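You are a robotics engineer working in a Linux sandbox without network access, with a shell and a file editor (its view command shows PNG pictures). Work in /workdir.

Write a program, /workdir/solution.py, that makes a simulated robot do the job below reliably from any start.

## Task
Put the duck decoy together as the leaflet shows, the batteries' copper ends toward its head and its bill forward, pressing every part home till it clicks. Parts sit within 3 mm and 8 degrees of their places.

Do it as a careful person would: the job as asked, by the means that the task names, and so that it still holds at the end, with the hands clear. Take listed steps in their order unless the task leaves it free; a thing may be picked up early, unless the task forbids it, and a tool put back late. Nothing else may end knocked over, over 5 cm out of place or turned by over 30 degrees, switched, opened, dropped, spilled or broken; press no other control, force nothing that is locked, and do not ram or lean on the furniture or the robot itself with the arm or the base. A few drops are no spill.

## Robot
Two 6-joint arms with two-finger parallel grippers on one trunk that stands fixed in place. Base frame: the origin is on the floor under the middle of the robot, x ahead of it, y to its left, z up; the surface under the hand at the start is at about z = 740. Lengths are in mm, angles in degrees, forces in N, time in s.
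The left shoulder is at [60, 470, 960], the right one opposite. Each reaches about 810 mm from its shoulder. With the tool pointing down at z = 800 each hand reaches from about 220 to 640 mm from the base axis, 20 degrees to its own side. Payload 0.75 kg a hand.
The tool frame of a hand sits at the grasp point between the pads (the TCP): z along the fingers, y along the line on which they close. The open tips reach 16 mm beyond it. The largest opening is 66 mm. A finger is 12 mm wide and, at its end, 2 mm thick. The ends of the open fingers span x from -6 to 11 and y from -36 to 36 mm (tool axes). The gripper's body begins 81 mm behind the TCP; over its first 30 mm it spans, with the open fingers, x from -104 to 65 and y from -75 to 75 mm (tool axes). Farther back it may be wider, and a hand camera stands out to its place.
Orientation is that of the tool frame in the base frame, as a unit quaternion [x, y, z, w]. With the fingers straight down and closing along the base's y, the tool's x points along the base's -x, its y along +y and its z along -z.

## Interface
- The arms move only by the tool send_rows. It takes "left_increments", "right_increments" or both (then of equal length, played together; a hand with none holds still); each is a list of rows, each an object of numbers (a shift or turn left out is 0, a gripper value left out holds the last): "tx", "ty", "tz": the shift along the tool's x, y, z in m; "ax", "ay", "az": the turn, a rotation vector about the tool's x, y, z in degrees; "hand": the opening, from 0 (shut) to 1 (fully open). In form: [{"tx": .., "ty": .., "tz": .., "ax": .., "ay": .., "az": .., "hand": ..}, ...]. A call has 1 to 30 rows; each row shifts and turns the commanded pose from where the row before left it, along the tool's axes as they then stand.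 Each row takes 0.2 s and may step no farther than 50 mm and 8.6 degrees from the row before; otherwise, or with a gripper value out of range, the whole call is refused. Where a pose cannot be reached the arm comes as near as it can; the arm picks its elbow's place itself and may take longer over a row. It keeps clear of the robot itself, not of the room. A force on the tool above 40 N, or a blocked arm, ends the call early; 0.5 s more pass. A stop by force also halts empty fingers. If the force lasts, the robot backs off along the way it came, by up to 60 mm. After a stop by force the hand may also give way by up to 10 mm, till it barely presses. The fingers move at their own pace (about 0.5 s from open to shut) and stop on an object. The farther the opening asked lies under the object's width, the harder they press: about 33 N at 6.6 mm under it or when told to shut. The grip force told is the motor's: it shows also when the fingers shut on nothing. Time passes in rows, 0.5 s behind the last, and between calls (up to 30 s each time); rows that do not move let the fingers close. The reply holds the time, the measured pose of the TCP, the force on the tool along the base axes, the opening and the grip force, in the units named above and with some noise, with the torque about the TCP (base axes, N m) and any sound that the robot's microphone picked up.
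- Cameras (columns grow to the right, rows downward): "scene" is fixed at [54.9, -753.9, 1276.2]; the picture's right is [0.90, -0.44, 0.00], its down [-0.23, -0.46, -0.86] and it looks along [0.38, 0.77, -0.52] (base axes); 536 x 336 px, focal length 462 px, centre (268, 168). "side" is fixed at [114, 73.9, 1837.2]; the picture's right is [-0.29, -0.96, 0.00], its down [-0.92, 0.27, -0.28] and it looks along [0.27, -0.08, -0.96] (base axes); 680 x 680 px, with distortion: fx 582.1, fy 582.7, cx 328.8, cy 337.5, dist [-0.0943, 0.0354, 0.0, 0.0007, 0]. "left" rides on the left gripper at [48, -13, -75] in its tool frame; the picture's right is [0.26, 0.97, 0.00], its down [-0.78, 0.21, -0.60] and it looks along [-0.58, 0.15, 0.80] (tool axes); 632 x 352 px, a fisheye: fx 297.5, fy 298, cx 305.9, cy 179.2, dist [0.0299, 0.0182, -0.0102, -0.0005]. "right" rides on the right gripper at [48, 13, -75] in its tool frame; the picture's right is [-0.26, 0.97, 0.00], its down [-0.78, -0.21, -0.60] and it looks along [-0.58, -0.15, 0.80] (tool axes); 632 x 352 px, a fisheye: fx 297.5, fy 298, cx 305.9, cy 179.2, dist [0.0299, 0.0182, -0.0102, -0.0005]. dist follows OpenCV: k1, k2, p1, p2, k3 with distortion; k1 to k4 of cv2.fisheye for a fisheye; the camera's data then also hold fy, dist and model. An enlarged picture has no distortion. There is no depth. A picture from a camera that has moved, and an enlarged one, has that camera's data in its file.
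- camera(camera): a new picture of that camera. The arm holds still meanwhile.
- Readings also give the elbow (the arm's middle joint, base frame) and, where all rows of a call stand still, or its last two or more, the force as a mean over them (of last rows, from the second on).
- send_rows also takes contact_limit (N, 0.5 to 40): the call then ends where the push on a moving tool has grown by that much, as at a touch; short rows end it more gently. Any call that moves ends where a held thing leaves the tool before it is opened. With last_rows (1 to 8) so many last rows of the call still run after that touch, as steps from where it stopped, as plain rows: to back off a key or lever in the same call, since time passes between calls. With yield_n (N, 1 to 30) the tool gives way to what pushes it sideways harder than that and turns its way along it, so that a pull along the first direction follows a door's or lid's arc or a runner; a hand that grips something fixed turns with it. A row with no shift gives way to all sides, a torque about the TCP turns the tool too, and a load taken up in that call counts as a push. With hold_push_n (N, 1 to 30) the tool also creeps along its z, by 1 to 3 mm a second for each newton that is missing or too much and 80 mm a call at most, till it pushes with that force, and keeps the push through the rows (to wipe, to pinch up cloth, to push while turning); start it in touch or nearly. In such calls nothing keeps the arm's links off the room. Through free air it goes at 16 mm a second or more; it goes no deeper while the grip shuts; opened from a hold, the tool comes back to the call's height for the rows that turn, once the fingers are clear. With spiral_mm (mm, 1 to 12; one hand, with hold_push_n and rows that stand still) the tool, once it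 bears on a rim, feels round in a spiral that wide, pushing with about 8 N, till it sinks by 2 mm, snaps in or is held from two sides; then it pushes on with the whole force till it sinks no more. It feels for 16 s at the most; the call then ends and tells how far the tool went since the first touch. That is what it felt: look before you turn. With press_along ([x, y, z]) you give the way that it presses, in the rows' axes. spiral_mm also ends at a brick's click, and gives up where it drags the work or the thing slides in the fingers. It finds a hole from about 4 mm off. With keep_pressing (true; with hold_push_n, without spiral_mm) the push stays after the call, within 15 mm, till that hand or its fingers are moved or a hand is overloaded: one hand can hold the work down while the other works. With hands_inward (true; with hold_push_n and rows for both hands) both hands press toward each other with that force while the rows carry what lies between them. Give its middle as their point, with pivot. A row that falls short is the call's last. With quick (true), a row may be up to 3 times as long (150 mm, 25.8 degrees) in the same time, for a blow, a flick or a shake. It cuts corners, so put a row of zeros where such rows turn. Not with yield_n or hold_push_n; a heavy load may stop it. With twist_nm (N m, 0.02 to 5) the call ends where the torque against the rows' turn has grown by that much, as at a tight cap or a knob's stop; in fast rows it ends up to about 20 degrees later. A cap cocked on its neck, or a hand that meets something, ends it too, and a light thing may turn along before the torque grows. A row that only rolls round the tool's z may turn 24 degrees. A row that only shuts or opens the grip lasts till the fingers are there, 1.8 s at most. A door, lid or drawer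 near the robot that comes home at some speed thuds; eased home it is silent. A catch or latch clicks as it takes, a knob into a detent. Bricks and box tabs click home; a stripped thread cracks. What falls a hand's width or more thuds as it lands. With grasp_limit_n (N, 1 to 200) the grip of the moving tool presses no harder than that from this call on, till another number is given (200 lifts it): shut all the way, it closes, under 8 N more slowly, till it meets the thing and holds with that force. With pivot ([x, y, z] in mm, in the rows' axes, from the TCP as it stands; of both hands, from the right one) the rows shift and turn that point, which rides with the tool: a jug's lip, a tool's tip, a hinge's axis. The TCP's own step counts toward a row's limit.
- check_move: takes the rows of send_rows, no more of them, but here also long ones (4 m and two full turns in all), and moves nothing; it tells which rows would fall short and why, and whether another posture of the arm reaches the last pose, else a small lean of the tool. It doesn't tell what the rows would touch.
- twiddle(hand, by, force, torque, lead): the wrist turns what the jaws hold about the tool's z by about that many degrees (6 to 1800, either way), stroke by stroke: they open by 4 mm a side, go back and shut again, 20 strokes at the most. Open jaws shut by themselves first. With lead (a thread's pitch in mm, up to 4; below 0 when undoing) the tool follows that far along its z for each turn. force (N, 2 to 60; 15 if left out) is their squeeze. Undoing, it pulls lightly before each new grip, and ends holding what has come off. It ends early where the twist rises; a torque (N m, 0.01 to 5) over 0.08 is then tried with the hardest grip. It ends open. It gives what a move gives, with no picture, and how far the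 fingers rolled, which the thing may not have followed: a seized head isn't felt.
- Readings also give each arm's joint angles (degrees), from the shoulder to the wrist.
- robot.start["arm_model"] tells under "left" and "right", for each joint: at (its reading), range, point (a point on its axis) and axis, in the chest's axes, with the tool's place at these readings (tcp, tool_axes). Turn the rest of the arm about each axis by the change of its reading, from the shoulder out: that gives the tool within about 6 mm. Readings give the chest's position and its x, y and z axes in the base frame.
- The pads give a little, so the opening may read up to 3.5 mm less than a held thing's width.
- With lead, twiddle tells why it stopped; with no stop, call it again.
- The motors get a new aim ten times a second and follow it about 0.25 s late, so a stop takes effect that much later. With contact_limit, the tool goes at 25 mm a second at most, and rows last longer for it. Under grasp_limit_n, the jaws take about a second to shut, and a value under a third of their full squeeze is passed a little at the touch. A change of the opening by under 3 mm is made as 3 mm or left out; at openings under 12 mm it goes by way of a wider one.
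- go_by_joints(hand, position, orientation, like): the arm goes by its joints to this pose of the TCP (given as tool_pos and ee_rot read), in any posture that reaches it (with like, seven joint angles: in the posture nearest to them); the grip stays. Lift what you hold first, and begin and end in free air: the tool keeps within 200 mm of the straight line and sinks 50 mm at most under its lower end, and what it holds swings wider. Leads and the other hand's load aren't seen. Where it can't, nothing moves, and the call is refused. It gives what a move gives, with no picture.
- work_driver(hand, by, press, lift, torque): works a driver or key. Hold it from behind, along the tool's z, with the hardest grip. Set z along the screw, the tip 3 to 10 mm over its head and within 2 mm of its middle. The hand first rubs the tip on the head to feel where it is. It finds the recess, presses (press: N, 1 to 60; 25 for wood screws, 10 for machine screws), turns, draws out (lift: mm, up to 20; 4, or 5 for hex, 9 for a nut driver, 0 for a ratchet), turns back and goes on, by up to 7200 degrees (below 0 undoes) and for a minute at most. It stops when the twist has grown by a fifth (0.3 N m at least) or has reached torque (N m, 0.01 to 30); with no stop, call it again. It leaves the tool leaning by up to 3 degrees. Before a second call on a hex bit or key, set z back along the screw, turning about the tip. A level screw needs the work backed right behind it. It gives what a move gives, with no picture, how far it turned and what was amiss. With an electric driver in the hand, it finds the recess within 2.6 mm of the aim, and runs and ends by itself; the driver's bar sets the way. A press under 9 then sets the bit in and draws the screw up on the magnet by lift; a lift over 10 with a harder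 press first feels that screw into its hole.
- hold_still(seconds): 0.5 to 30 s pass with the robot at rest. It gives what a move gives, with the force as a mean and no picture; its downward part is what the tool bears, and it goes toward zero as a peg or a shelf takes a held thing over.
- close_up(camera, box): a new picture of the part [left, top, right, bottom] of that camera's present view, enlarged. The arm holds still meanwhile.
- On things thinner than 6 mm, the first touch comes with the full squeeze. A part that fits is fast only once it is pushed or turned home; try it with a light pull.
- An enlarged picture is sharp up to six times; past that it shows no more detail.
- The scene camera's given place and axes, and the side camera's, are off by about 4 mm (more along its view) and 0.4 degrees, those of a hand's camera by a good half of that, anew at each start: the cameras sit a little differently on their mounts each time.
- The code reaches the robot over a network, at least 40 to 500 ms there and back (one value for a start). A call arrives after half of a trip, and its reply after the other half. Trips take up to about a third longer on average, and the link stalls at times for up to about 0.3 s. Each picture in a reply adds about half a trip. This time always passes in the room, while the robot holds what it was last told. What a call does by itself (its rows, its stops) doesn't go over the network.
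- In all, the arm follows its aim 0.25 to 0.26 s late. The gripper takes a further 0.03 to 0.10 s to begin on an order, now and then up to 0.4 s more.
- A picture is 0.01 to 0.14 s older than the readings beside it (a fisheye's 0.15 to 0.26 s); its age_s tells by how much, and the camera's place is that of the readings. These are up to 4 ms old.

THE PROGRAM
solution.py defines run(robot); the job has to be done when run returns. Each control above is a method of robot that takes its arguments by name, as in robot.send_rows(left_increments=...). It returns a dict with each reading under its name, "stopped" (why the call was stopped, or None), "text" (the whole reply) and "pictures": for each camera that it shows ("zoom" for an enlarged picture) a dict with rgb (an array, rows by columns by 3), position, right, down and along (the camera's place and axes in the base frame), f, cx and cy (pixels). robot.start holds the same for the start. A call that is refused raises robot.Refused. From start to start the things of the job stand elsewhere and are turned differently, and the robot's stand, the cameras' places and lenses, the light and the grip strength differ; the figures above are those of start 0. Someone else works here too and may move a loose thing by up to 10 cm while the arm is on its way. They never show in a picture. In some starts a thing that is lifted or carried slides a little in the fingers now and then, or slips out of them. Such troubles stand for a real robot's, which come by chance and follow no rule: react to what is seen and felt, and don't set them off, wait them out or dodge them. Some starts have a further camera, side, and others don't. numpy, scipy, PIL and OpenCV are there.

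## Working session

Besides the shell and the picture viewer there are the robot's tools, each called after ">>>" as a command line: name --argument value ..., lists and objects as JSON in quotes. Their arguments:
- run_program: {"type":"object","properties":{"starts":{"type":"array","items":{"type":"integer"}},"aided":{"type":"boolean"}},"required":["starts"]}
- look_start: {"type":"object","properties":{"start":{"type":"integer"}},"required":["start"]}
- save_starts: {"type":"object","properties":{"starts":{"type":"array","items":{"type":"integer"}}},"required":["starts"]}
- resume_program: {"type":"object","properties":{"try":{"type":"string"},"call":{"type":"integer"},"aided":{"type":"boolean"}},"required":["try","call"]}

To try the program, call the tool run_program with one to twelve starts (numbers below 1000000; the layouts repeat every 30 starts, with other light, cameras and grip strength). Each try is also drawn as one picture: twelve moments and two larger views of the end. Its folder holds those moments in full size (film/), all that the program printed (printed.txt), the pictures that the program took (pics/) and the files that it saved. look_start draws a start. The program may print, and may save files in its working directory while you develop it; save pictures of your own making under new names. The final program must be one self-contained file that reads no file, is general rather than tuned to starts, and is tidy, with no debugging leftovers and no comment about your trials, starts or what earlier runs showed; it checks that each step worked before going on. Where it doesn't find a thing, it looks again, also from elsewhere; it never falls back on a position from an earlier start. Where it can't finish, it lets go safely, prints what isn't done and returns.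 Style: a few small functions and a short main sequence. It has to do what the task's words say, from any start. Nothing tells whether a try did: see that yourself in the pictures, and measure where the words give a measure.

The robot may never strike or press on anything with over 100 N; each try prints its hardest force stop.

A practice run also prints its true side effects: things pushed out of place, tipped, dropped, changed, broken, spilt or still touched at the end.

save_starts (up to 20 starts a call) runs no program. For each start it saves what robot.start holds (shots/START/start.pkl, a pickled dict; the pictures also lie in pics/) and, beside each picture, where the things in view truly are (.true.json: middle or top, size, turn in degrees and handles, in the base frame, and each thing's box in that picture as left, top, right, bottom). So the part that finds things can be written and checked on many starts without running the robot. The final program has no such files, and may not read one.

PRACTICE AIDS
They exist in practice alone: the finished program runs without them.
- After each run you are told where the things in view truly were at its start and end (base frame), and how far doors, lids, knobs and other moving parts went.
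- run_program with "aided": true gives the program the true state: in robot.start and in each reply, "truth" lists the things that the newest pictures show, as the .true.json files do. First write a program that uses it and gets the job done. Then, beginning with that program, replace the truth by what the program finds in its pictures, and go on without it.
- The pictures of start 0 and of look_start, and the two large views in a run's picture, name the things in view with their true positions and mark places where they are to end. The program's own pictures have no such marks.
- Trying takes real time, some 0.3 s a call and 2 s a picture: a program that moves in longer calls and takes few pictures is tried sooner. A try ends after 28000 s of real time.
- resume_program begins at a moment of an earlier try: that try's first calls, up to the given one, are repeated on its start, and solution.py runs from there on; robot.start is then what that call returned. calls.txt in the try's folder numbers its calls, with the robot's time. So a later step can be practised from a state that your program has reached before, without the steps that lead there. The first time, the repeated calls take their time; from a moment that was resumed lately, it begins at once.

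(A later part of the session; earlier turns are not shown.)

```bash
cd /workdir/src; cat c_models.py d_arm.py
```

```text
# ---------------------------------------------------------------- what the things look like

# A tint is the change of colour from outside an edge to inside it; the shorter it is, the more any change counts.
LIGHT, DARK, RED, ANY = (.58, .58, .58), (-.58, -.58, -.58), (.8, -.5, -.3), (0, 0, 0)
COPPER, YELLOW, GREEN, BLUE = (.8, -.2, -.6), (.45, .35, -.8), (-.75, .65, .1), (-.6, -.6, .5)
PAPER, GLOSSY_GREEN = (-.6, -.1, .8), (-.45, .39, .06)
RIM, TABLE = 866, -126  # the height of the bay's rim over the floor, and the table's top in the duck's frame


@lru_cache(None)
def finger_shape(width):
    """The fingers at this opening, in the tool frame."""
    w = width / 2
    finger = np.vstack([rect((-2.8, 7.4), (w, w + 1), 16), rect((-16.7, 15.8), (w + 3, w + 19.4), -25),
                        rect((-26, 28), (w + 3, w + 27), -50), rect((-26, 28), (w + 3, w + 27), -70)])
    return Shape([Solid(finger), Solid(finger * [1, -1, 1])])


@lru_cache(None)
def hand_shape(width):
    """The fingers with their rail, the cameras and the wrist."""
    return Shape(finger_shape(width).solids + [Solid(box(*sides)) for sides in (
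        ((-20, 20), (-75, 75), (-92, -70)), ((52, 65), (-26, 26), (-95, -78)),
        ((-110, -45), (-25, 25), (-130, -84)), ((-38, 25), (-28, 28), (-230, -92)))])


@lru_cache(None)
def hand_points(width):
    """Points on the hand, close together on the fingers' ends."""
    fine, fingers = finger_shape(width).skin(4.), finger_shape(width).skin(7.)
    return np.vstack([fine[fine[:, 2] > -28], fingers[fingers[:, 2] <= -28], hand_shape(width).skin(14.)])


FOREARM = Shape([Solid(rod(2, (0, 0, 0), (-20, 320), 44))])


def duck_shape():
    """The body, from the middle of the bay's rim, x toward the breast."""
    ribs = [(-156, 4, -6, -14), (-120, 32, -5, -45), (-74, 51, -4, -80), (-30, 59, -4, -92), (30, 61, -4, -96),
            (74, 56, -4, -93), (110, 43, -8, -84), (135, 24, -20, -68), (146, 4, -38, -48)]
    hull = np.vstack([ring(0, (x, 0, (top + low) / 2), wide, (top - low) / 2, 12) for x, wide, top, low in ribs])
    x, y = hull[:, 0], hull[:, 1]
    flank = np.vstack([hull[(abs(x) <= 74) & (y > 31)], box((-74, 74), (31, 34), (-80, 0))])
    solids = [Solid(flank), Solid(flank * [1, -1, 1]), Solid(hull[x <= -74]), Solid(hull[x >= 74]),
              Solid(box((71, 74), (-34, 34), (-35, 0))), Solid(box((-74, -71), (-34, 34), (-35, 0))),
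              Solid(box((-74, 74), (-34, 34), (-90, -36))), Solid(rod(2, (107, 0, 0), (-20, .4), 18.2)),
              Solid(box((-62, 92), (-52, 52), (TABLE, TABLE + 6)))]
    for side in (1, -1):
        solids += [Solid(rod(1, (37.2, 0, -41.8), (side * 56, side * 71.8), 9.9), DARK),
                   Solid(rod(1, (37.2, 0, -41.8), (side * 71, side * 88.8), 3.9), ANY)]
    lines = [(rect((-71, 71), (-31, 31), 0), DARK), (ring(2, (107, 0, .4), 11.2), DARK),
             (ring(2, (107, 0, 1.8), 18.3), ANY), (rect((66.3, 70.3), (-9, 9), -7), LIGHT),
             (rect((-41.9, -37.9), (-9, 9), -7), LIGHT), (rect((-66.7, -46.9), (-15.9, 15.9), -23.6), LIGHT),
             (rect((-19, -4.6), (19.8, 22.6), -33.3), LIGHT), (rect((-27.6, 3.9), (-5.7, 5.7), -30), LIGHT),
             (rect((24.3, 55.9), (-5.7, 5.7), -30), LIGHT), (rect((47.8, 62.2), (19.8, 22.6), -33.3), RED),
             (rect((53.6, 56.4), (14, 28.4), -33.3), RED)]
    lines += [(rect((-58, -55.6), (y - .8, y + .8), -33.1), LIGHT) for y in (-7.5, -2.5, 2.5, 7.5)]
    return Shape(solids, lines)


def head_shape():
    """From the middle of the collar's underside, x toward the bill."""
    ball = np.vstack([ring(0, (np.sin(a), 0, 0), np.cos(a), n=24) for a in np.radians(range(-84, 85, 12))])
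    bill = [ring(0, (26, 0, 39.4), 12.3, 11.1), ring(0, (70.8, 0, 28.1), 4.4, 3.9), ring(0, (73.8, 0, 27.6), 2.1)]
    return Shape([Solid(ball * [31.1, 20.6, 22.6] + [6.4, 0, 40.2], GLOSSY_GREEN), Solid(np.vstack(bill), YELLOW),
                  Solid(np.r_[ring(2, (0, 0, 5), 17.5), ring(2, (0, 0, 32), 14.1)], GLOSSY_GREEN),
                  Solid(rod(2, (0, 0, 0), (0, 5), 18.3), LIGHT),
                  Solid(np.r_[rod(2, (0, 0, 0), (-14, 0), 10.9), ring(2, (0, 0, -16), 8.9)], DARK)],
                 [(ring(1, (18, y, 47), 3), DARK) for y in (-18.2, 18.2)])


def hatch_shape():
    """From the middle of the plate's underside."""
    chevron = np.array([(-.8, 28, 3.7), (8.1, 0, 3.7), (-.8, -28, 3.7), (.8, -28, 3.7), (9.7, 0, 3.7), (.8, 28, 3.7)])
    return Shape([Solid(box((-75, 75), (-35, 35), (0, 2.9))), Solid(box((-70, 70), (-30, 30), (-7, 0))),
                  Solid(box((-23.5, 23.5), (-6, 6), (3, 18)))],
                 [(rect((-75, 75), (-35, 35), 3), ANY), (rect((-23.4, 23.4), (-5.7, 5.7), 18.2), ANY),
                  (rect((-70, 70), (-30, 30), -7), ANY), (rect((-68, 68), (-28, 28), -7), DARK)]
                 + [((chevron + [x, 0, 0]) * [end, 1, 1], DARK) for x in (28, 42, 56) for end in (1, -1)])


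def wing_shape():
    """From the hub's mouth, y toward the tip, z out of the brown side."""
    outline = [(8.4, 34), (29.4, 47), (40.4, 73), (41.4, 119), (35.4, 166), (21.4, 199), (7.4, 215), (-.6, 219),
               (-8.6, 217), (-14.6, 211), (-29.6, 184), (-39.6, 145), (-42.6, 95), (-36.6, 58), (-8.6, 34)]
    return Shape([Solid(np.r_[rod(1, (0, 0, 0), (0, 42.4), 7.8), ring(1, (0, 52, 0), 3)], DARK),
                  Solid([(x, y, z) for x, y in outline for z in (-1.7, 1.5)], ANY)],
                 [(rect((-37.3, -8.8), (58.7, 115.7), 1.7), BLUE)])


DUCK, HEAD, HATCH, WING = duck_shape(), head_shape(), hatch_shape(), wing_shape()
BATTERY = Shape([Solid(np.r_[rod(0, (0, 0, 0), (-24.4, 7), 12.9), ring(0, (-25, 0, 0), 12.3)], DARK),
                 Solid(np.r_[rod(0, (0, 0, 0), (7, 22.9), 12.9), ring(0, (23.5, 0, 0), 12.3)], COPPER)],
                [(ring(0, (-25.1, 0, 0), 10), LIGHT), (ring(0, (24.8, 0, 0), 3.5), ANY)])
CASE = Shape([Solid(box((-6.8, 6.8), (-12.8, 12.8), (-12, 12)), YELLOW)])
RECEIVER = Shape(CASE.solids, [(rect((-4, 4), (-9, 9), 12.5), DARK)])
LEAFLET = Shape([Solid(np.r_[rect((0, 193), (-210, 210), 0), rect((135, 139), (-210, 210), 265)])],
                [(np.array([(0, -210, 1), (0, 210, 1), (135, 210, 265), (135, -210, 265)]) + [-.5, 0, .3], PAPER)])
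# To keep clear of, in the duck's frame: the receiver's socket, the block, the wings' pads, the wall, the neighbours.
FIXTURES = Shape([Solid(box((115, 164), (-153, -104), (TABLE, TABLE + 22))),
                  Solid(box((420, 450), (-2000, 2000), (TABLE, 600)))]
                 + [Solid(box(x, np.multiply(y, side), z)) for side in (1, -1) for x, y, z in (
                     ((-66.7, -46.9), (13.4, 15.9), (-36, -23.6)), ((-141, -71), (198, 305), (TABLE, TABLE + 17)),
                     ((-400, 450), (495, 2000), (TABLE, TABLE + 50)), ((145, 450), (600, 2000), (TABLE, 145)))])
# The robot's own stand, in the base frame.
STAND = Shape([Solid(box((-400, 185), (-640, 640), (700, 838)))]
              + [Solid(rod(2, (60, y, 0), (838, 1000), 85)) for y in (-470, 470)])


# ---------------------------------------------------------------- the arms

LOWEST, HIGHEST = np.array([-120, -90, 14, -172, 12, -172]), np.array([130, 69, 160, 172, 123, 172])
UPPER_ARM, LOWER_ARM, HAND = np.array([59.55, 0, 300]), 300., 199.75
SWING = np.array([6, 4, 6, 10, 10, 10])  # what the joints can follow in one row
FINE = np.array([.05, .05, .07, .12, .12, .3])  # the least move that is worth making
STIFFNESS = np.array([4, 6, 5, 1.6, 2.2, 1.6])  # N m a degree
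WIDEST, EMPTY, PACE = 66., 1., 15  # the jaws open, and shut on nothing; mm a row in free air near things


def about_y(angle):
    c, s = np.cos(np.radians(angle)), np.sin(np.radians(angle))
    return np.array([[c, 0, s], [0, 1, 0], [-s, 0, c]])


def about_z(angle):
    c, s = np.cos(np.radians(angle)), np.sin(np.radians(angle))
    return np.array([[c, -s, 0], [s, c, 0], [0, 0, 1]])


class Arm:
    """One arm. Its joint angles q are the true ones: the readings plus the errors found by calibration."""

    def __init__(self, robot, name):
        self.robot, self.name, self.side = robot, name, 1 if name == "right" else -1
        self.shoulder = np.array([60, -470 * self.side, 960.])
        self.error = np.zeros(12)  # of the six joints, then the nudge of the camera on its mount
        self.trim = np.zeros((2, 6))  # what the commands lack for joints that move down, and up
        self.held, self.clicked = None, False  # held is a part and its pose in the tool frame
        self.note(robot.hold_still(seconds=1.5))
        self.aim, self.lens = self.read, robot.camera(camera=name)["pictures"][name]
        self.mount = inv(self.forward(self.read)) @ camera_pose(self.lens)

    q = property(lambda self: self.read + self.error[:6])
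    tool = property(lambda self: self.forward(self.q))

    def links(self, q):
        """The poses of the forearm, at the elbow, and of the tool."""
        R = about_z(self.side * q[0]) @ about_y(q[1])
        forearm = pose(R @ about_y(q[2]), self.shoulder + R @ UPPER_ARM)
        R = forearm[:3, :3] @ about_z(self.side * q[3]) @ about_y(q[4]) @ about_z(self.side * q[5])
        return forearm, pose(R, forearm[:3, 3] + LOWER_ARM * forearm[:3, 2] + HAND * R[:, 2])

    def forward(self, q):
        return self.links(q)[1]

    def body(self, q, width):
        """Shapes and poses of the forearm and the hand."""
        return list(zip((FOREARM, hand_shape(round(width))), self.links(q)))

    def load(self):
        """The same for what the hand holds, if anything."""
        return [(self.held[0].shape, self.tool @ self.held[1])] if self.held else []

    def points(self, q, width):
        forearm, tool = self.links(q)
        return np.r_[carry(forearm, FOREARM.skin(22.)), carry(tool, hand_points(round(width)))]

    def joints(self, T):
        """The joint angles for a tool pose, or for an array of them."""
        x, y, z = np.moveaxis(T[..., :3, 3] - HAND * T[..., :3, 2] - self.shoulder, -1, 0)
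        upper, kink = np.linalg.norm(UPPER_ARM), np.arctan2(UPPER_ARM[0], UPPER_ARM[2])
        bend = np.arccos(np.clip((x * x + y * y + z * z - upper ** 2 - LOWER_ARM ** 2) / (2 * upper * LOWER_ARM), -1, 1))
        pan = np.arctan2(y, x)
        lean = np.arctan2(np.hypot(x, y), z) - np.arctan2(np.sin(bend), upper / LOWER_ARM + np.cos(bend))
        x, y, z = np.moveaxis(T[..., :3, :3], (-2, -1), (0, 1))
        x, y = np.cos(pan) * x + np.sin(pan) * y, np.cos(pan) * y - np.sin(pan) * x
        x, z = np.cos(lean + bend) * x - np.sin(lean + bend) * z, np.cos(lean + bend) * z + np.sin(lean + bend) * x
        wrist = np.arctan2(y[2], x[2]), np.arccos(np.clip(z[2], -1, 1)), np.arctan2(z[1], -z[0])
        q = np.degrees(np.stack([pan, lean - kink, bend + kink, *wrist], axis=-1))
        return q * [self.side, 1, 1, self.side, 1, self.side]

    def spare(self, T):
        """How far the joints are from their limits at a tool pose; below 0 it is out of reach."""
        q = self.joints(T) - self.error[:6]
        return np.minimum((q - LOWEST) / [1, 1, 2.5, 1, 1, 1], HIGHEST - q).min(-1)

    def note(self, reply):
        def reading(what):
            return reply[f"{self.name}_{what}"]
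        self.read = self.joints(pose(Rotation.from_quat(reading("ee_rot")).as_matrix(), reading("tool_pos")))
        self.width, self.force, self.angles = reading("grip_width"), np.array(reading("force")), reading("joint angles")
        self.empty = self.width < EMPTY or reading("grip_force") < 5

    def play(self, rows, **how):
        """Plays rows and listens for a part going home or coming out; gives the reason if they were stopped."""
        reply = self.robot.send_rows(**{self.name + "_increments": rows}, **how)
        self.note(reply)
        for sound in re.findall("snap|click|pop", str(reply.get("heard"))):
            self.clicked = sound != "pop"
        if reply["stopped"] or how:
            self.aim = self.read
        return reply["stopped"]

    def send(self, rows):
        for k in range(0, len(rows), 30):
            stopped = self.play(rows[k:k + 30])
            if stopped:
                raise Trouble(f"the {self.name} arm was stopped: {stopped}")

    def feel(self, way, force):
        """Presses along a way, feels round for the hole, and pushes on into it with this force."""
        self.play([{}] * 3, hold_push_n=force, spiral_mm=4, press_along=(way @ self.forward(self.read)[:3, :3]).tolist())

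    def anchor(self):
        """Sets the robot's commanded pose, which stops and pressing have shifted, to the one reckoned here."""
        T = self.forward(self.aim)
        if self.spare(self.forward(self.aim + self.error[:6])) > 0:
            with suppress(self.robot.Refused):
                self.note(self.robot.go_by_joints(hand=self.name, position=T[:3, 3].tolist(), like=self.angles,
                                                  orientation=Rotation.from_matrix(T[:3, :3]).as_quat().tolist()))

    def rows(self, aim, step):
        """The rows that take the commanded joint angles to these. They are rounded as the robot would round them."""
        n, excess = int(np.max(np.abs(aim - self.aim) / SWING)) + 1, 2
        while excess > 1:
            poses = [self.forward(q) for q in np.linspace(self.aim, aim, n + 1)]
            excess = np.max(np.array([apart(A, B) for A, B in zip(poses, poses[1:])]) / [step, min(8, step / 4)])
            n = max(n + 1, int(n * excess))
        rows, at = [], poses[0]
        for T in poses[1:]:
            move = gap(inv(at) @ T, np.eye(4))
            move = np.r_[move[:3].round(1), move[3:].round(2)]
            rows.append(dict(zip(("tx", "ty", "tz", "ax", "ay", "az"), np.r_[move[:3] / 1000, move[3:]].tolist())))
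            at = at @ nudge(np.eye(4), move)
        self.aim = self.joints(at)
        return rows

    def command(self, q, way):
        """The command that holds the joints at q, ahead of their sag and of the friction of those that move a way."""
        elbow, wrist = carry(self.links(q)[0], [(0, 0, 0), (0, 0, LOWER_ARM)]) - self.shoulder
        load = (np.hypot(*elbow[:2]) * .6 + np.hypot(*wrist[:2])) / 72
        sag, friction = np.array([[0, .2 + .16 * load, .25, 0, 0, 0], [.15, .2 + .12 * load, .38, .15, .2, .15]])
        return q - self.error[:6] - sag + way * friction + (self.trim[0] * (1 - way) + self.trim[1] * (1 + way)) / 2

    def move(self, path, step):
        """Moves through these joint angles; at the pace for free air it learns from what it misses."""
        rows, last, way = [], self.q, np.zeros(6)
        for q in path:
            moving = np.abs(q - last) > FINE
            turned, way = np.any(moving & (np.sign(q - last) != way)), np.where(moving, np.sign(q - last), way)
            rows += self.rows(self.command(last, way * .9), 30) if turned and step < 20 else []
            rows += self.rows(self.command(q, way), step)
            last = np.where(moving, q, last)
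        self.send(rows + [{}])
        if step == PACE:
            self.trim = np.clip(self.trim + .6 * np.clip(path[-1] - self.q, -.4, .4) * [way < 0, way > 0], -.6, .6)

    def line(self, T):
        """Joint angles along the straight way to T; what the hand holds turns about its own origin."""
        grip = self.held[1] if self.held else np.eye(4)
        start, way = self.tool @ grip, gap(T @ grip, self.tool @ grip)
        n = int(np.max(apart(T, self.tool) / [10, 4])) + 1
        poses = np.array([nudge(start, way * k / n) @ inv(grip) for k in range(n + 1)])
        if self.spare(poses[1:]).min() < -4 or np.abs(np.diff(self.joints(poses), axis=0)).max() > 25:
            raise Trouble(f"the {self.name} arm cannot go straight on from here")
        return np.clip(self.joints(poses[1:]), LOWEST - 1 + self.error[:6], HIGHEST + 1 + self.error[:6])

    def straight(self, T, step=PACE):
        self.move(self.line(T), step)

    def settle(self, T, along, tolerance):
        """Goes straight to T through free air, and works off what friction has left; along one way it matters less."""
        for count in range(5):
            self.straight(T)
            miss = gap(self.tool, T)
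            print('     settle', miss[:3], self.trim[:, :3].round(2).tolist())  #dev
            if np.linalg.norm(np.r_[miss[:3] - .7 * along * (along @ miss[:3]), miss[3:] / 2]) < tolerance:
                return
            if count and np.linalg.norm(miss[:3]) > 8:
                raise Trouble(f"something is in the {self.name} hand's way")

    def lean(self, T, point, force):
        """Pushes on a point with this force, by leading the soft joints' command past the pose T."""
        q, at = self.joints(T), carry(inv(T), point)
        slopes = [(carry(self.forward(q + d / 100), at) - point) * 100 for d in np.eye(6)]
        way = np.clip((self.joints(shift(*unit(force) * 2) @ T) - q) / FINE, -1, 1)
        return self.play(self.rows(self.command(q, way) + np.degrees(slopes @ force) / 1000 / STIFFNESS, 8) + [{}])

    def grip(self, width):
        self.send([{"hand": min(width / WIDEST, 1.)}, {}])

    def look(self, point, radius, covers=()):
        """A view of the ball round a point."""
        X = carry(inv(self.tool @ self.mount), point)
        off = np.arctan2(np.hypot(*X[:2]), X[2])
        centre = unit(X[:2]) * off * (1 + .04 * off ** 2) * self.lens["f"] + [self.lens["cx"], self.lens["cy"]]
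        size, half = self.lens["rgb"].shape[1::-1], np.arctan(radius / np.linalg.norm(X)) * self.lens["f"]
        centre = np.clip(centre, 0, size)
        corners = np.clip([centre - half, centre + half], 0, size).astype(int)
        picture = self.robot.close_up(camera=self.name, box=corners.ravel().tolist())["pictures"]["zoom"]
        self.read = self.joints(camera_pose(picture) @ inv(self.mount))
        return View(picture, self, covers)
```

```bash
cd /workdir/src; cat e_bench.py f_parts.py g_plan.py
```

```text
# ---------------------------------------------------------------- the bench: where things are, and the free ways

class Bench:
    def __init__(self, robot, parts):
        self.robot, self.arms = robot, [Arm(robot, "right"), Arm(robot, "left")]
        self.duck, self.leaflet, self.parts, self.sightings = None, None, parts, []
        self.random = np.random.default_rng(0)

    @property
    def table(self):
        return self.duck[2, 3] + TABLE

    def other(self, arm):
        return self.arms[arm is self.arms[0]]

    def things(self, *but):
        """Shapes and poses of what has been found on the bench."""
        return ([(shape, T) for shape, T in ((DUCK, self.duck), (LEAFLET, self.leaflet)) if T is not None]
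                + [(part.shape, part.place.pose) for part in self.parts if part.place and part not in but])

    def room(self, points, *but, limit=30., besides=()):
        """How near the points come to anything, up to limit."""
        if self.duck is None:
            return min(limit, points[:, 2].min() - RIM - 135)
        limit, zones = min(limit, points[:, 2].min() - self.table), [(FIXTURES, self.duck), (STAND, np.eye(4))]
        if self.leaflet is None:
            zones += [(LEAFLET, self.duck @ shift(145, y, TABLE)) for y in (-90, 90)]
        for shape, T in [*self.things(*but), *zones, *besides]:
            limit = shape.distance(T, points, limit)
        return limit

    def clearance(self, arm, q, limit=30.):
        """How near the arm, with what it holds, comes to anything, the other arm included."""
        points, other = arm.points(q, arm.width), self.other(arm)
        if arm.held:
            points = np.r_[points, carry(arm.forward(q) @ arm.held[1], arm.held[0].shape.skin())]
        return self.room(points, limit=limit, besides=other.body(other.q, other.width) + other.load())

    def travel(self, arm, goal):
        """Takes the arm to these joint angles through free air."""
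        arm.anchor()
        ends = [(arm.forward(q)[:3, 3], self.clearance(arm, q) - 2) for q in (arm.q, goal)]

        def free(q):
            need = min([25] + [room + .2 * np.linalg.norm(arm.forward(q)[:3, 3] - at) for at, room in ends])
            return self.clearance(arm, q) >= need

        for attempt in range(200):
            rise = np.outer(self.random.uniform(0, min(attempt * 4, 45), 2), [0, -1, 0, 0, 0, 0])
            vias = np.array([arm.q, goal]) + rise + self.random.normal(0, attempt / 10, (2, 6))
            stops = [arm.q, *np.clip(vias, LOWEST, HIGHEST), goal]
            path = [q for a, b in zip(stops, stops[1:])
                    for q in np.linspace(a, b, int(np.max(np.abs(b - a) / [2, 2, 2, 4, 4, 6])) + 2)[1:]]
            if all(free(path[k]) for k in self.random.permutation(len(path))):
                return arm.move(stops[1:], 45)
        raise Trouble(f"there is no free way for the {arm.name} arm")

    def park(self, arm):
        if arm.q[0] > -25:
            self.travel(arm, np.array([-35, -20, 105, 0, 95, 0.]))

    def use(self, arm):
        """Gets the other arm out of this one's way, unless it holds a part."""
        if not self.other(arm).held:
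            self.park(self.other(arm))
        return arm

    def viewpoints(self, arm, target, distances, slant=50, room=45, count=60):
        """Joint angles from which the arm's camera sees the target past its fingers."""
        found, ray, other = [], arm.mount[:3, :3] @ unit(np.array([0, -.33, 1])), self.other(arm)
        busy = other.body(other.q, other.width) if other.held else []
        for _ in range(3000):
            lean = turn(z=self.random.uniform(-180, 180)) @ turn(y=180 - slant * self.random.uniform() ** .5)
            camera = shift(*target) @ lean @ turn(z=self.random.uniform(-180, 180))
            camera = camera @ shift(z=-self.random.uniform(*distances))
            tool = camera @ turn(*np.degrees(np.cross(ray, [0, 0, 1]))) @ shift(*-arm.mount[:3, 3])
            if (arm.spare(tool) > 5
                    and self.room(arm.points(arm.joints(tool), WIDEST), limit=room, besides=busy + other.load()) >= room
                    and not any(shape.hides(T, camera[:3, 3], [target + 20 * UP])[0] for shape, T in self.things()[:2])
                    and not any(shape.hides(T, camera[:3, 3], [target])[0] for shape, T in busy)):
                found.append(arm.joints(tool))
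            if len(found) == count:
                break
        return found

    def view_from(self, arm, q, target, radius, covers=()):
        self.travel(self.use(arm), q)
        return arm.look(target, radius, covers)

    def view_of(self, target, radius, distances, but=(), toward=np.zeros(3)):
        """A view of the target from a posture near the present one, if possible from the side toward; or None."""
        for slant, arm in product((55 if toward.any() else 25, 60), self.arms[::1 if target[1] < 0 else -1]):
            spots = not arm.held and self.viewpoints(arm, target, distances, slant, 35, 12)
            if spots:
                eyes = unit(np.array([(arm.forward(q) @ arm.mount)[:3, 3] for q in spots]) - target)
                way = np.abs(spots - arm.q) @ [1, 1, 1, .5, .5, .3]
                return self.view_from(arm, spots[np.argmin(way - 400 * eyes @ toward)], target, radius, self.things(*but))

    def find_duck(self):
        """Looks over the bench until the body's bay shows."""
        guesses = [shift(x, y, RIM) @ turn(z=yaw)
                   for x, y, yaw in product((380, 450, 520), range(-320, 401, 60), range(-9, 10, 3))]
        for y, arm in product((0, -200, 200, 0, -350, 350), self.arms):
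            target = np.array([450, y, RIM])
            spots = y * arm.side < 150 and self.viewpoints(arm, target, (350, 430), 35, count=15)
            if spots:
                view = self.view_from(arm, min(spots, key=lambda q: np.abs(q - arm.q).sum()), target, 260)
                shown = [T for T in guesses if view.shows(T[None, :3, 3])[0]]
                match = best_fit(DUCK, [view], search(DUCK, view, shown, 70, 8), [20, 20, 20, 5, 5, 5])
                print('  first', arm.name, y, '%.2f' % match.share, match.count)  #dev
                if match.share > .78 and match.count > 170:
                    self.duck, self.sightings = shift(*match.pose[:2, 3], RIM), [(view, view.inward @ match.pose)]
                    return self.calibrate()
        raise Trouble("the duck's body is not in sight")

    def sight_duck(self, view):
        """Finds the duck in a view and learns from it."""
        axis = self.duck[:3, 3] - view.eye
        guesses = [nudge(self.duck, np.r_[axis * k, unit(axis) * a]) for k in (0, -.06, .06) for a in range(-9, 10, 3)]
        found = [self.duck] + search(DUCK, view, guesses, np.linalg.norm(axis) / 6, 4)
        match = best_fit(DUCK, [view], found, [10, 10, 10, 4, 4, 4])
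        print('  sight', view.arm.name, '%.2f' % match.share, match.count)  #dev
        if match.share > .72:
            self.sightings.append((view, view.inward @ match.pose))
            self.calibrate()

    def calibrate(self):
        """Fits the duck's pose and both arms' errors to all sightings of the duck."""
        usual = np.tile([.6, .6, .6, 2, 2, 3, 2, 2, 2, .25, .25, .25], 2)

        def misfit(x):
            duck, errors = shift(*x[:3]) @ turn(z=x[3]), dict(zip(self.arms, x[4:].reshape(2, 12)))
            each = [gap(v.poses(errors[v.arm])[1] @ T, duck) / [.4, .4, .4, .25, .25, .25] for v, T in self.sightings]
            return np.r_[np.ravel(each), (x[2] - RIM) / 2, x[4:] / usual]

        x = np.r_[self.duck[:3, 3], gap(self.duck, np.eye(4))[5], self.arms[0].error, self.arms[1].error]
        x = least_squares(misfit, x, loss="soft_l1", f_scale=2, max_nfev=20).x
        self.duck, self.arms[0].error, self.arms[1].error = shift(*x[:3]) @ turn(z=x[3]), x[4:16], x[16:]
        off = np.abs(misfit(x)[:6 * len(self.sightings)]).reshape(-1, 6).max(1)
        self.misfit = off  #dev
        if len(off) > 5 and off.max() > 6:
            print('  dropped', off)  #dev
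            del self.sightings[off.argmax()]
            self.calibrate()

    def learn_arm(self, arm):
        """Views the duck from postures as unlike as may be, which shows the arm's errors."""
        chosen, target = [arm.q], carry(self.duck, (15, 0, 0))
        for count, distances, slant in ((7, (190, 330), 50), (3, (190, 330), 50), (5, (300, 450), 65)):
            spots = self.viewpoints(arm, target, distances, slant, count=120)
            for _ in range(count if spots else 0):
                chosen.append(max(spots, key=lambda q: np.linalg.norm((chosen - q) * [3, 2, 2, 1, 2, .5], axis=1).min()))
            for q in sorted(chosen[-count:] if spots else [], key=lambda q: q[3]):
                self.sight_duck(self.view_from(arm, q, target, 110))
            if sum(view.arm is arm for view, _ in self.sightings) >= 7:
                return
        raise Trouble(f"the {arm.name} hand's camera does not make out the duck")


# ---------------------------------------------------------------- the parts

FAN = [turn(y=pitch) for pitch in range(-45, 46, 15)]
PLAY = 8  # the jaws open this much wider than a part
# tool is in the part's frame and includes lean, which the jaws square up. Only a firm grasp serves for fitting.
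Grasp = namedtuple("Grasp", "tool width firm risk lean", defaults=(0, np.eye(4)))
# Where a part can be. In a seat, out leads out of it; the part is past its mouth, and then clear, so far out.
Place = namedtuple("Place", "pose out mouth clear", defaults=(UP, 0, 0))


def grasps(frames, reach, width, firm=True, risk=0):
    """The fingers come down each frame's z and close along its y, with their tips so far past its origin."""
    return [Grasp(F @ turn(y=180) @ turn(z=flip) @ shift(-2.3, 0, reach - 16), width, firm, risk)
            for F in frames for flip in (0, 180)]


class Part:
    """A part with its grasps, its poses at rest on the table, and the turns that leave it the same (twins).

    If it has a top, the shut fingers can press it home there.
    """

    def __init__(self, name, shape, tint, holds, rests, seat, twins=(np.eye(4),), top=None, side=0):
        self.name, self.shape, self.tint, self.seat, self.twins = name, shape, tint, seat, np.array(twins)
        self.grasps = [g for g in holds if shape.distance(inv(g.tool), hand_points(g.width + PLAY), 2) >= 1.8]
        self.pokes = [g for lean, yaw in product((0, 15, 30, 45), range(0, 360, 45)) if top
                      for g in grasps([shift(z=top) @ turn(z=yaw) @ turn(x=lean)], 0, 0, risk=lean / 4)]
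        rests = [T @ shift(*-shape.middle) for T in rests]
        self.rests = [shift(z=-carry(T, shape.points)[:, 2].min()) @ T for T in rests]
        self.side, self.place, self.lost_at, self.firm, self.misses, self.home = side, None, None, True, 0, False


def battery(x, slant=0.):
    """With a slant it comes down toward the contact ahead of it."""
    holds = grasps(FAN, 6, 26) + grasps([turn(z=90) @ F for F in FAN], 6, 50, False)
    holds += grasps([shift(x=18 * end) @ turn(y=pitch * end) for end in (1, -1) for pitch in range(-45, 91, 15)], 5, 26, False)
    seat = Place(shift(x, 0, -16.6), unit(np.array([-slant, 0, 1])), 24, 48)
    return Part("battery", BATTERY, DARK, holds, [np.eye(4)], seat,
                [turn(x=roll) for roll in (0, 180, 135, -135, 90, -90, 10, -10, 20, -20)], 12.9)


def receiver():
    holds = grasps([shift(z=z) @ turn(y=pitch) for z in (1, 5) for pitch in range(-135, 136, 15)], 2, 26)
    holds += grasps([turn(y=face) @ turn(z=90) @ F for face in (-90, 90) for F in FAN], 2, 25, False)
    holds += grasps([turn(z=90) @ turn(y=pitch) for pitch in range(0, 360, 45)], -2, 14, False)
    return Part("receiver", RECEIVER, YELLOW, holds, [turn(y=90), turn(), turn(x=90), turn(x=180)],
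                Place(shift(-56.8, 0, -21.5), UP, 11, 52), [np.eye(4), turn(z=180)], 12.5)


def hatch():
    holds = [g for (yaw, width), F in product(((0, 12), (90, 47)), FAN)
             for g in grasps([shift(z=12) @ turn(z=yaw) @ F], 4.5, width, risk=20 * (1 - F[2, 2]))]
    holds += grasps([turn(y=180) @ shift(x, 0, 3.5) @ F for x in (-40, 0, 40) for F in FAN[1:-1]], 1, 60, False)
    return Part("hatch", HATCH, DARK, holds, [turn(), turn(x=153), turn(x=180)], Place(np.eye(4), UP, 7, 30),
                [np.eye(4), turn(z=180)], 18)


def head():
    neck = [shift(z=9.5) @ turn(z=side * around) @ turn(y=90 - min(rise, (around - 80) * .8))
            for side in (1, -1) for around in (60, 75, 90, 100, 110, 120, 135, 150) for rise in (-40, -20, 0, 20, 40)]
    holds = grasps(np.unique(neck, axis=0), 6, 35) + grasps([shift(6, 0, 40) @ F for F in FAN], 10, 41, True, 2)
    holds += grasps([shift(46, 0, 34.4) @ turn(y=14) @ turn(x=side * roll) @ F
                     for side in (1, -1) for roll in (70, 90, 110) for F in FAN], 6, 15, False, 10)
    return Part("head", HEAD, GREEN, holds, [turn(x=87), turn(x=-87)], Place(shift(107, 0, 1.8), UP, 16, 36), top=62.3)


def wing(side):
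    """The leaflet shows the left wing (side 1) brown side up, and the right one white side up."""
    hub = [shift(y=19) @ turn(y=roll) @ turn(x=pitch) @ turn(z=90)
           for roll in range(0, 360, 15) for pitch in (-30, -15, 0, 15) if abs(roll % 180 - 90) > 20]
    blade = [shift(x, 100) @ turn(y=np.sign(x) * 90) @ turn(z=90) @ F for x in (-26, 26) for F in FAN]
    seat = Place(shift(37.2, side * 72.4, -41.8) @ turn(x=90 - side * 90), np.array([0, side, 0.]), 17, 36)
    holds = grasps(hub, 9, 15) + grasps([F for F in hub if abs(F[2, 2]) > .9], 5, 15) + grasps(blade, 8, 4, False)
    return Part("wing", WING, PAPER, holds, [turn(), turn(y=180)], seat, side=side)


# ---------------------------------------------------------------- planning: which hand takes a part how

BACK = 60  # the hand comes at a part, and leaves it, from this far along its fingers
Step = namedtuple("Step", "cost arm grasp place")
NO_STEP, COST = Step(np.inf, None, None, None), attrgetter("cost")
LEANS = [shift(z=12) @ turn(x=angle) @ shift(z=-13) for angle in (-12, 12)]
HANDOVER = 13  # the cost of changing hands


def seat_of(bench, part):
    return part.seat._replace(pose=bench.duck @ part.seat.pose, out=bench.duck[:3, :3] @ part.seat.out)


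def strain(spare, room):
    """The cost of coming near the joints' limits and near things."""
    return max(12 - spare, 0) ** 2 / 16 + 12 / room - 1.5 if spare > 2 and room > .5 else np.inf


def step_at(bench, part, arm, grasp, place, slack=0.):
    """The cheapest way, among the part's twins, to take or leave it at a place with this grasp."""
    T = place.pose @ part.twins @ grasp.tool
    away = shift(*place.out * place.clear) @ T if place.clear else T @ shift(z=-BACK)
    ways = np.array([T @ shift(z=-back) for back in np.linspace(0, BACK, 5)] + [away])
    spare, best = arm.spare(ways).min(0) + 2 * slack, NO_STEP
    for k in np.flatnonzero(T[:, 2, 2] < .3):
        room = 8
        for q, share in zip(arm.joints(ways[:, k]) if spare[k] > 2 else [], (1, 1, 2, 2, 2, 2)):
            if strain(spare[k], room) < best.cost:
                free = bench.room(arm.points(q, grasp.width + PLAY), part, limit=8 * share)
                room = min(room, free / share + slack)
        if strain(spare[k], room) < best.cost:
            room = bench.room(carry(away[k] @ inv(grasp.tool), part.shape.skin()), part, limit=room)
        if strain(spare[k], room) < best.cost:
            best = Step(strain(spare[k], room), arm, grasp, place._replace(pose=place.pose @ part.twins[k]))
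    return best


def taking(bench, part, arm, grasp, slack):
    """The step that takes the part up with this grasp; where there is no room for it, the hand leans to a side."""
    step = step_at(bench, part, arm, grasp, part.place, slack)
    if step.cost > 8 and not part.place.mouth:
        leaning = [grasp._replace(tool=grasp.tool @ lean, lean=lean) for lean in LEANS]
        other = min((step_at(bench, part, arm, g, part.place, slack) for g in leaning), key=COST)
        step = min(step, other._replace(cost=other.cost + 8), key=COST)
    return step


def between_hands(first, second):
    """How near two hands come to each other while one takes a part over from the other, with these grasps."""
    room = 8 * (first.tool[:3, 2] @ second.tool[:3, 2] < .2)
    for back, play in ((0, 0), (0, PLAY), (8, PLAY), (20, PLAY), (BACK, PLAY)):
        for stays, goes in ((first, second), (second, first)):
            if room > 2:
                points = carry(goes.tool @ shift(z=-back), hand_points(goes.width + play))
                room = hand_shape(stays.width).distance(stays.tool, points, room)
    return room


def beside(part, hold, taker, grasp):
    """The step, as yet without a place, by which a hand takes the part with a twin of this grasp next to a hold."""
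    options = [grasp._replace(tool=twin @ grasp.tool) for twin in part.twins]
    return min((Step(strain(99, between_hands(hold, g) - 1.5), taker, g, None) for g in options), key=COST)


def meeting(bench, part, giver, hold, step, spots):
    """The same step at the best of these poses in the air: easy to reach, low, and not over the duck."""
    hands = [(arm, g.tool @ shift(z=-back)) for arm, g in ((giver, hold), step[1:3]) for back in (0, BACK)]
    spare = np.min([arm.spare(spots @ T) for arm, T in hands], axis=0)
    _, aside, height = carry(inv(bench.duck), spots[:, :3] @ np.r_[part.shape.middle, 1]).T
    liked = np.argsort(height / 20 - np.minimum(abs(aside), 150) / 15 - np.minimum(spare, 22))
    for k in liked[spare[liked] > 8][:12]:
        postures = [(arm, arm.joints(spots[k] @ T)) for arm, T in hands]
        forearms = {arm: arm.body(q, 0)[:1] for arm, q in postures}
        points = carry(spots[k], part.shape.skin())
        if all(bench.room(np.r_[arm.points(q, WIDEST), points], part, besides=forearms[bench.other(arm)]) >= 30
               for arm, q in postures):
            return step._replace(cost=step.cost + strain(spare[k], 8), place=Place(spots[k]))
    return NO_STEP


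def air_spots(bench, part, count=4000):
    """Poses of the part in the air between the two shoulders."""
    spots = np.tile(np.eye(4), (count, 1, 1))
    spots[:, :3, :3] = Rotation.from_quat(bench.random.normal(size=(count, 4))).as_matrix()
    spots[:, :3, 3] = bench.random.uniform([340, -180, RIM + 10], [480, 180, RIM + 240], (count, 3))
    return spots @ shift(*-part.shape.middle)


def hold_of(arm):
    return Grasp(inv(arm.held[1]), round(arm.width + 1), arm.held[0].firm)


def plan(bench, part, slack=0.):
    """The steps that bring the part to its seat: taking it unless it is held, changing hands, and fitting it.

    The more has gone wrong with the part, the more the grasps are varied.
    """
    held = [(arm, hold_of(arm)) for arm in bench.arms if arm.held]
    hands, seat, spots = list(product(bench.arms, part.grasps)) + held, seat_of(bench, part), air_spots(bench, part)
    n, steps, sides = len(hands), {}, np.array([arm.side for arm, _ in hands])
    costs = np.pad(np.where(sides[:, None] != sides, HANDOVER + 2., np.inf), (0, 2), constant_values=np.inf)
    for k, (arm, grasp) in enumerate(hands):
        steps[n, k] = NO_STEP if held else taking(bench, part, arm, grasp, slack)
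        steps[k, n + 1] = step_at(bench, part, arm, grasp, seat, max(slack, k >= n - len(held))) if grasp.firm else NO_STEP
        costs[n, k], costs[k, n + 1] = steps[n, k].cost + 1, steps[k, n + 1].cost + 1
    risks = np.r_[[grasp.risk for _, grasp in hands] + bench.random.uniform(0, 3 * part.misses, n), 0, 0]
    while True:
        graph = csgraph_from_dense(costs + risks, np.inf)
        total, before = dijkstra(graph, indices=n - len(held), return_predecessors=True)
        chain = [n + 1]
        while before[chain[0]] >= 0:
            chain.insert(0, before[chain[0]])
        links = list(zip(chain, chain[1:]))
        vague = [link for link in links if not steps.get(link, NO_STEP).place]
        if not vague:
            bench.cost, bench.tries = total[-1], len(steps) - 2 * n  #dev
            return [steps[link] for link in links]
        a, b = vague[0]
        if (a, b) in steps:
            found = {b: meeting(bench, part, *hands[a], steps[a, b], spots)}
        else:
            found = {b: beside(part, hands[a][1], *hands[b]) for b in np.flatnonzero(sides != sides[a])}
        for b, step in found.items():
            steps[a, b], costs[a, b] = step, step.cost + HANDOVER + (step.place is None)
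```

```bash
cd /workdir/src; cat h_find.py j_main.py dev.py x5.py x6.py build.sh
```

```text
# ---------------------------------------------------------------- finding the parts

ON_TABLE = [8, 8, 2, 4, 4, 10]  # how far off a guess at a lying part may be


def table_grid(bench):
    x, y = np.mgrid[-200:380:4, -450:480:4]
    return carry(bench.duck, np.stack([x, y, 0 * x + TABLE + 14], axis=-1))


def seen_cells(view, grid):
    return cv2.erode(np.uint8(view.shows(grid.reshape(-1, 3))).reshape(grid.shape[:2]), np.ones((3, 3))) > 0


def blobs(bench, view, part):
    """The points over the table where the view shows a patch of the part's colour and size."""
    grid = table_grid(bench)
    seen = seen_cells(view, grid) & ((grid[..., 1] - bench.duck[1, 3]) * part.side >= 0)
    if not seen.any():
        return []
    colour = view.colours(grid)
    strength = np.clip((colour - np.median(colour[seen], axis=0)) @ part.tint, 0, 25 / part.shape.radius) * seen
    xx, xy, yy = (gaussian_filter(strength, part.shape.radius / 12, order=d) for d in ((2, 0), (1, 1), (0, 2)))
    roundness = -(xx + yy) - np.hypot(xx - yy, 2 * xy)
    peaks = (roundness == cv2.dilate(roundness, np.ones((11, 11)))) & (roundness > roundness.max() / 5)
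    return grid[peaks][np.argsort(-roundness[peaks])[:5]]


def shown(view, shape, T):
    """The share of a shape that lies open to the view."""
    return 0. if T is None else view.shows(carry(T, shape.skin())).mean()


def has_room(bench, part, T):
    """Whether the part can lie at this pose without reaching deep into something else."""
    return all(shape.distance(place, carry(T, part.shape.skin()), 0) > -8 for shape, place in bench.things())


def by_label(shape, views, T):
    """The pose T; but the receiver, alike on four sides, is turned where T has its label on a plain yellow one."""
    if shape is not RECEIVER:
        return T
    case = best_fit(CASE, views[:1], [T] + search(CASE, views[0], [T], 8), [3] * 6, (12, 8, 4, 3))
    sides, plain = np.array([turn(x=angle) for angle in range(0, 360, 90)]), np.array([-.5, 0, -.1, 0])
    for view, (k, side) in product(views, enumerate(case.pose @ sides)):
        spots = carry(side, box((-2, 0, 2), (-6.5, -4, 4, 6.5), [12.5]))
        if case.share > .7 and unit(view.eye - spots[0]) @ side[:3, 2] > .2:
            plain[k] += np.mean(view.shows(spots) * np.where(view.colours(spots[None]) @ [1, 0, -1] > .35, 1, -.2))
    if plain.argmin(): print('   label turned', plain, '%.2f' % case.share)  #dev
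    return T @ sides[plain.argmin()]


def recognise(bench, part, views, point, radius):
    """The match in the first view for the part lying within radius of a point; all views have a say in it."""
    guesses = [shift(*point[:2], bench.table) @ turn(z=yaw) @ rest for rest in part.rests for yaw in range(0, 360, 10)]
    matches = [fit(part.shape, views[:1], T, ON_TABLE) for T in search(part.shape, views[0], guesses, radius, 10, True)]
    match = max(matches, default=Match(None),
                key=lambda m: m.score + sum(fit(part.shape, [v], m.pose, [3] * 6).score for v in views[1:]))
    if part.shape is RECEIVER and match.count:
        return fit(RECEIVER, views[:1], by_label(RECEIVER, views, match.pose), ON_TABLE)
    return match


def inspect(bench, part, view, point):
    """Looks at what may be the part from near by, till it is plain how it lies; tells whether it is the part."""
    views, radius, toward = [view], part.shape.radius, np.zeros(3)
    match = recognise(bench, part, views, point, 10 + radius / 2)
    if match.share < .75 or shown(view, part.shape, match.pose) < .45:
        return False
    print('  blob', part.name, point - bench.duck[:3, 3], '%.2f %.2f' % match[1:3], match.count)  #dev
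    for _ in range(4):
        if part.shape is RECEIVER:  # only its label tells which way round it is
            toward = unit((match.pose[:3, 2] + bench.random.normal(0, .1, 3)) * [1, 1, 0])
            plain = any(unit(v.eye - match.pose[:3, 3]) @ match.pose[:3, 2] > .25 for v in views[:-1])
        else:
            plain = match.least > .75 and shown(views[0], part.shape, match.pose) > .8
            plain = plain and (len(views) > 1 or part.lost_at is None)
        point = carry(match.pose, part.shape.middle)
        near = None if plain else bench.view_of(point, radius + 40, (170 + radius, 230 + radius), [part], toward)
        if near is None:
            break
        views.insert(0, near)
        match = recognise(bench, part, views, point, 15)
        print('    near', gap(match.pose, bench.duck) if match.count else None, '%.2f %.2f' % match[1:3], match.count)  #dev
        if match.share < .65 or match.least < .4 and shown(near, part.shape, match.pose) > .8:
            return False
    if (plain or len(views) > 1) and match.least > .6 and has_room(bench, part, match.pose):
        part.place = Place(match.pose)
    return bool(part.place)


def find_leaflet(bench):
    """Finds where the leaflet stands; till then the arms keep out of every place where it may stand."""
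    guesses = [bench.duck @ shift(185, y, TABLE) @ turn(z=yaw) for y in (-70, 0, 70) for yaw in range(-12, 13, 3)]
    views = []
    for y in (200, -200) * 3:
        views += filter(None, [bench.view_of(carry(bench.duck, (140, y, TABLE)), 240, (350, 440))])
        found = [T for view in views for T in search(LEAFLET, view, guesses, 70, 2, level=True)]
        found = [T @ shift(y=along) for T in found for along in range(-60, 61, 15)]
        match = best_fit(LEAFLET, views, found, [10, 10, 1, .2, .3, 4], (20, 14, 10))
        print('  leaflet', match.count and gap(match.pose, bench.duck), '%.2f' % match.share, match.count)  #dev
        if len(views) > 1 and match.share > .7 and match.count > 150:
            bench.leaflet = match.pose
            return


def survey(bench, parts, count=30):
    """Looks at what has been seen least of the table, first where one was lost; tells whether these parts are found."""
    grid = table_grid(bench)

    def around(point, radius):
        return np.exp(-np.sum((grid - point)[..., :2] ** 2, axis=2) / radius ** 2)

    unseen = .05 + around(carry(bench.duck, (30, -270, 0)), 250) + around(carry(bench.duck, (30, 270, 0)), 250)
    unseen += sum(20 * around(part.lost_at, 100) for part in parts if part.lost_at is not None)
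    for shape, T in bench.things()[:2]:
        unseen *= 1 - .9 * shape.hides(T, T[:3, 3] + 1000 * UP, grid.reshape(-1, 3)).reshape(unseen.shape)
    for _ in range(count):
        target = grid.reshape(-1, 3)[gaussian_filter(unseen, 14, mode="constant").argmax()]
        unseen *= 1 - .6 * around(target, 90)
        view = bench.view_of(target, 240, (330, 440))
        print('  survey', (target - bench.duck[:3, 3])[:2], view and view.arm.name)  #dev
        if view:
            unseen *= 1 - .85 * cv2.erode(np.float32(seen_cells(view, grid)), np.ones((9, 9)))
            for part in sorted(parts, key=lambda p: -p.shape.radius):
                view.covers = bench.things()
                if part.place is None:
                    any(inspect(bench, part, view, point) for point in blobs(bench, view, part))
        if all(part.place for part in parts):
            return True
    return False


def search_duck(bench, part):
    """Looks for a part that has fallen into the bay or onto the duck, where it may lie any way round."""
    view, shape, random = bench.view_of(bench.duck[:3, 3], 140, (210, 280)), part.shape, bench.random
    if view is None:
        return False
    guesses = [bench.duck @ shift(*random.uniform([-80, -40, -35], [80, 40, 0])) @ turn(*random.normal(0, 15, 2))
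               @ turn(z=yaw) @ part.rests[random.integers(len(part.rests))] for yaw in np.linspace(0, 360, 2000)]
    view.covers = []
    guesses = search(shape, view, guesses, 15 + shape.radius, 40)
    view.covers = bench.things()
    matches = [fit(shape, [view], T, [8, 8, 12, 10, 10, 10], (16, 12, 8, 4, 3)) for T in guesses]
    match = max((m for m in matches if has_room(bench, part, m.pose)), key=lambda m: m.score, default=Match(None))
    print('  on duck', match.count and gap(match.pose, bench.duck), '%.2f %.2f' % match[1:3], match.count)  #dev
    if match.share > (.68 if shape in (BATTERY, HEAD) else .83) and match.least > .5 and shown(view, shape, match.pose) > .6:
        part.place = Place(by_label(shape, [view], match.pose), UP, 0, BACK)
    return bool(part.place)


def find_again(bench, part):
    """Looks for a missing part on the table and on the duck, again and again from other places."""
    on_duck = part.lost_at is not None and DUCK.distance(bench.duck, part.lost_at[None] - [[0, 0, part.lost_at[2] - RIM]], 60) < 60
    return any(count and survey(bench, [part], count) or search_duck(bench, part) for count in (3 * (not on_duck), 4, 8, 30))


# ---------------------------------------------------------------- the job

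def attempt(bench, step, *args, tries=1):
    """Runs a step till it gets through without trouble; tells whether it did."""
    for _ in range(tries):
        try:
            step(*args)
            return True
        except (Trouble, bench.robot.Refused) as trouble:
            print(trouble)
    return False


def get_bearings(bench):
    """Finds the duck, learns the arms' errors on it, and finds the leaflet and the parts."""
    if not attempt(bench, bench.find_duck, tries=3):
        raise GiveUp("the duck's body is not found")
    for arm in bench.arms:
        if not attempt(bench, bench.learn_arm, arm, tries=3):
            raise GiveUp(f"the {arm.name} arm cannot be calibrated")
    print('duck', gap(bench.duck, np.eye(4)), bench.misfit.max(), bench.arms[0].error, bench.arms[1].error)  #dev
    attempt(bench, find_leaflet, bench, tries=3)
    attempt(bench, survey, bench, bench.parts, tries=3)
    show(bench)  #dev


def clear_hands(bench):
    for arm in bench.arms:
        if arm.held:
            lift(arm)
            set_down(bench, arm)
    for arm in bench.arms:
        bench.park(arm)


def all_parts():
    """In the leaflet's order."""
    return [battery(41.4, .08), battery(-11.5), receiver(), hatch(), head(), wing(1), wing(-1)]


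def run(robot):
    bench = Bench(robot, all_parts())
    BENCH[:] = [bench]  #dev
    try:
        get_bearings(bench)
        for part in bench.parts:
            install(bench, part)
    except GiveUp as reason:
        print(reason)
    attempt(bench, clear_hands, bench, tries=3)
    missing = [part.name for part in bench.parts if not part.home]
    print("Not fitted: " + ", ".join(missing) if missing else "The decoy is put together.")


# ---------------------------------------------------------------- development only
import pickle, time
np.set_printoptions(precision=1, suppress=True, linewidth=220)
import builtins, sys, traceback
SPY = [None]
def print(*a, **k):
    with open('dev.txt', 'a') as f: builtins.print('%3d' % (SPY[0].n if SPY[0] else 0), *a, file=f)
class Spy:
    def __init__(s, robot):
        s.robot, s.start, s.Refused, s.log, s.n, s.t0, s.last = robot, robot.start, robot.Refused, [], 0, time.time(), robot.start
        s.truth = robot.start.get('truth'); SPY[0] = s
    def __getattr__(s, name):
        def call(**k):
            r = getattr(s.robot, name)(**k); s.n += 1
            d = {a: b for a, b in r.items() if a not in ('pictures',)}
            d['call'], d['args'], d['n'] = name, k, s.n
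            s.log.append(d)
            if 'time_s' in r: s.last = r
            if r.get('heard') or r.get('stopped'): print('      **', r.get('heard'), str(r.get('stopped'))[:70], [v for k, v in r.items() if 'since the first' in k])
            if r.get('truth'): s.truth = r['truth']
            return r
        return call
    def save(s):
        pickle.dump(s.log, open('log.pkl', 'wb')); print('calls', s.n, 'real %.0f s' % (time.time() - s.t0), 'robot', s.last['time_s'])
VIEWS = []
_look = Arm.look
def look(self, point, radius, covers=()):
    v = _look(self, point, radius, covers); v.n = self.robot.n; v.width = self.width; v.tag = TAG[0]; VIEWS.append(v); return v
Arm.look = look
TAG = ['']
_fit = fit
def fit(shape, views, *a, **k):
    m = _fit(shape, views, *a, **k)
    for v in views:
        if m.count and hasattr(v, 'n'):
            best = v.__dict__.setdefault('fits', {}); name = next(n for n in ('DUCK','HEAD','HATCH','WING','BATTERY','RECEIVER','LEAFLET','CASE') if globals()[n] is shape)
            if name not in best or m.score > best[name][1]: best[name] = (v.inward @ m.pose, m.score)
    return m
def dump_views(bench, name='views.pkl'):
    pickle.dump(dict(duck=bench.duck, error={a.name: a.error for a in bench.arms},
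        views=[dict(n=v.n, arm=v.arm.name, read=v.read, mount=v.arm.mount, f=v.f, centre=v.centre, width=v.width, tag=v.tag, fits=getattr(v, 'fits', {})) for v in VIEWS]), open(name, 'wb'))
def save_state(b, name):
    pickle.dump(dict(duck=b.duck, leaflet=b.leaflet, arms=[dict(error=a.error, aim=a.aim, trim=a.trim, held=a.held and (b.parts.index(a.held[0]), a.held[1])) for a in b.arms], n=b.robot.n,
        parts=[dict(place=p.place and tuple(p.place), home=p.home, firm=p.firm) for p in b.parts]), open(name + '.pkl', 'wb'))
    print('STATE', name, 'call', b.robot.n, 'time', b.robot.last['time_s'], 'real %.0f' % (time.time() - b.robot.t0))
def load_state(b, name):
    D = pickle.load(open(name, 'rb')); b.duck, b.leaflet = D['duck'], D.get('leaflet'); b.robot.n += D['n']
    for p, d in zip(b.parts, D['parts']):
        if 'place' in d: p.__dict__.update(d); p.place = p.place and Place(*p.place)
    for a, d in zip(b.arms, D['arms']):
        a.__dict__.update(d); a.held = a.held and (b.parts[a.held[0]], a.held[1])
def start(robot):
    return Bench(Spy(robot), all_parts())
def show(b):
    for p in b.parts: print(' ', p.name, p.place and gap(p.place.pose, b.duck))
def said(r):
    t = r['text']; return ' | '.join(l for l in t.split('\n') if not l.startswith(('left', 'right', 'chest', 'time_s', 'truth')))[:400]
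def tell(robot, name):
    return [(t['centre'], t['yaw'], t['tilt']) for t in robot.truth or [] if name in t['name']]
BENCH = []
_run = run
def run(robot):
    try: _run(Spy(robot))
    except Exception: print(traceback.format_exc()); builtins.print('CRASH')
    finally:
        b = BENCH[0]; b.robot.save(); dump_views(b); builtins.print([p.name for p in b.parts if not p.home])
_insert = insert
DROP = {}
def insert(bench, part, arm, grasp, place):
    k = bench.parts.index(part)
    if not DROP:
        rng = np.random.default_rng(int(bench.duck[0, 3] * 1000)); DROP['rng'] = rng; DROP['which'] = list(rng.choice(6, 2, replace=False))
    if k in DROP['which']:
        DROP['which'].remove(k); rng = DROP['rng']
        T = shift(*place.out * place.clear + [*rng.normal(0, [20, 12]), rng.uniform(15, 50)]) @ place.pose @ inv(arm.held[1])
        bench.travel(bench.use(arm), arm.joints(T))
        print('DROP', part.name, gap(arm.tool @ arm.held[1], bench.duck))
        arm.grip(50 if arm.width < 30 else 66); arm.send([{}] * 4); arm.grip(0)
        raise Trouble('dropped on purpose')
    _insert(bench, part, arm, grasp, place)
#!/bin/bash
cd /workdir/src
cat [a-j]_*.py > ../w/core.py
cat ../w/core.py dev.py $@ > ../solution.py
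python3 -c "import sys;sys.path.insert(0,'/workdir');import solution"
```

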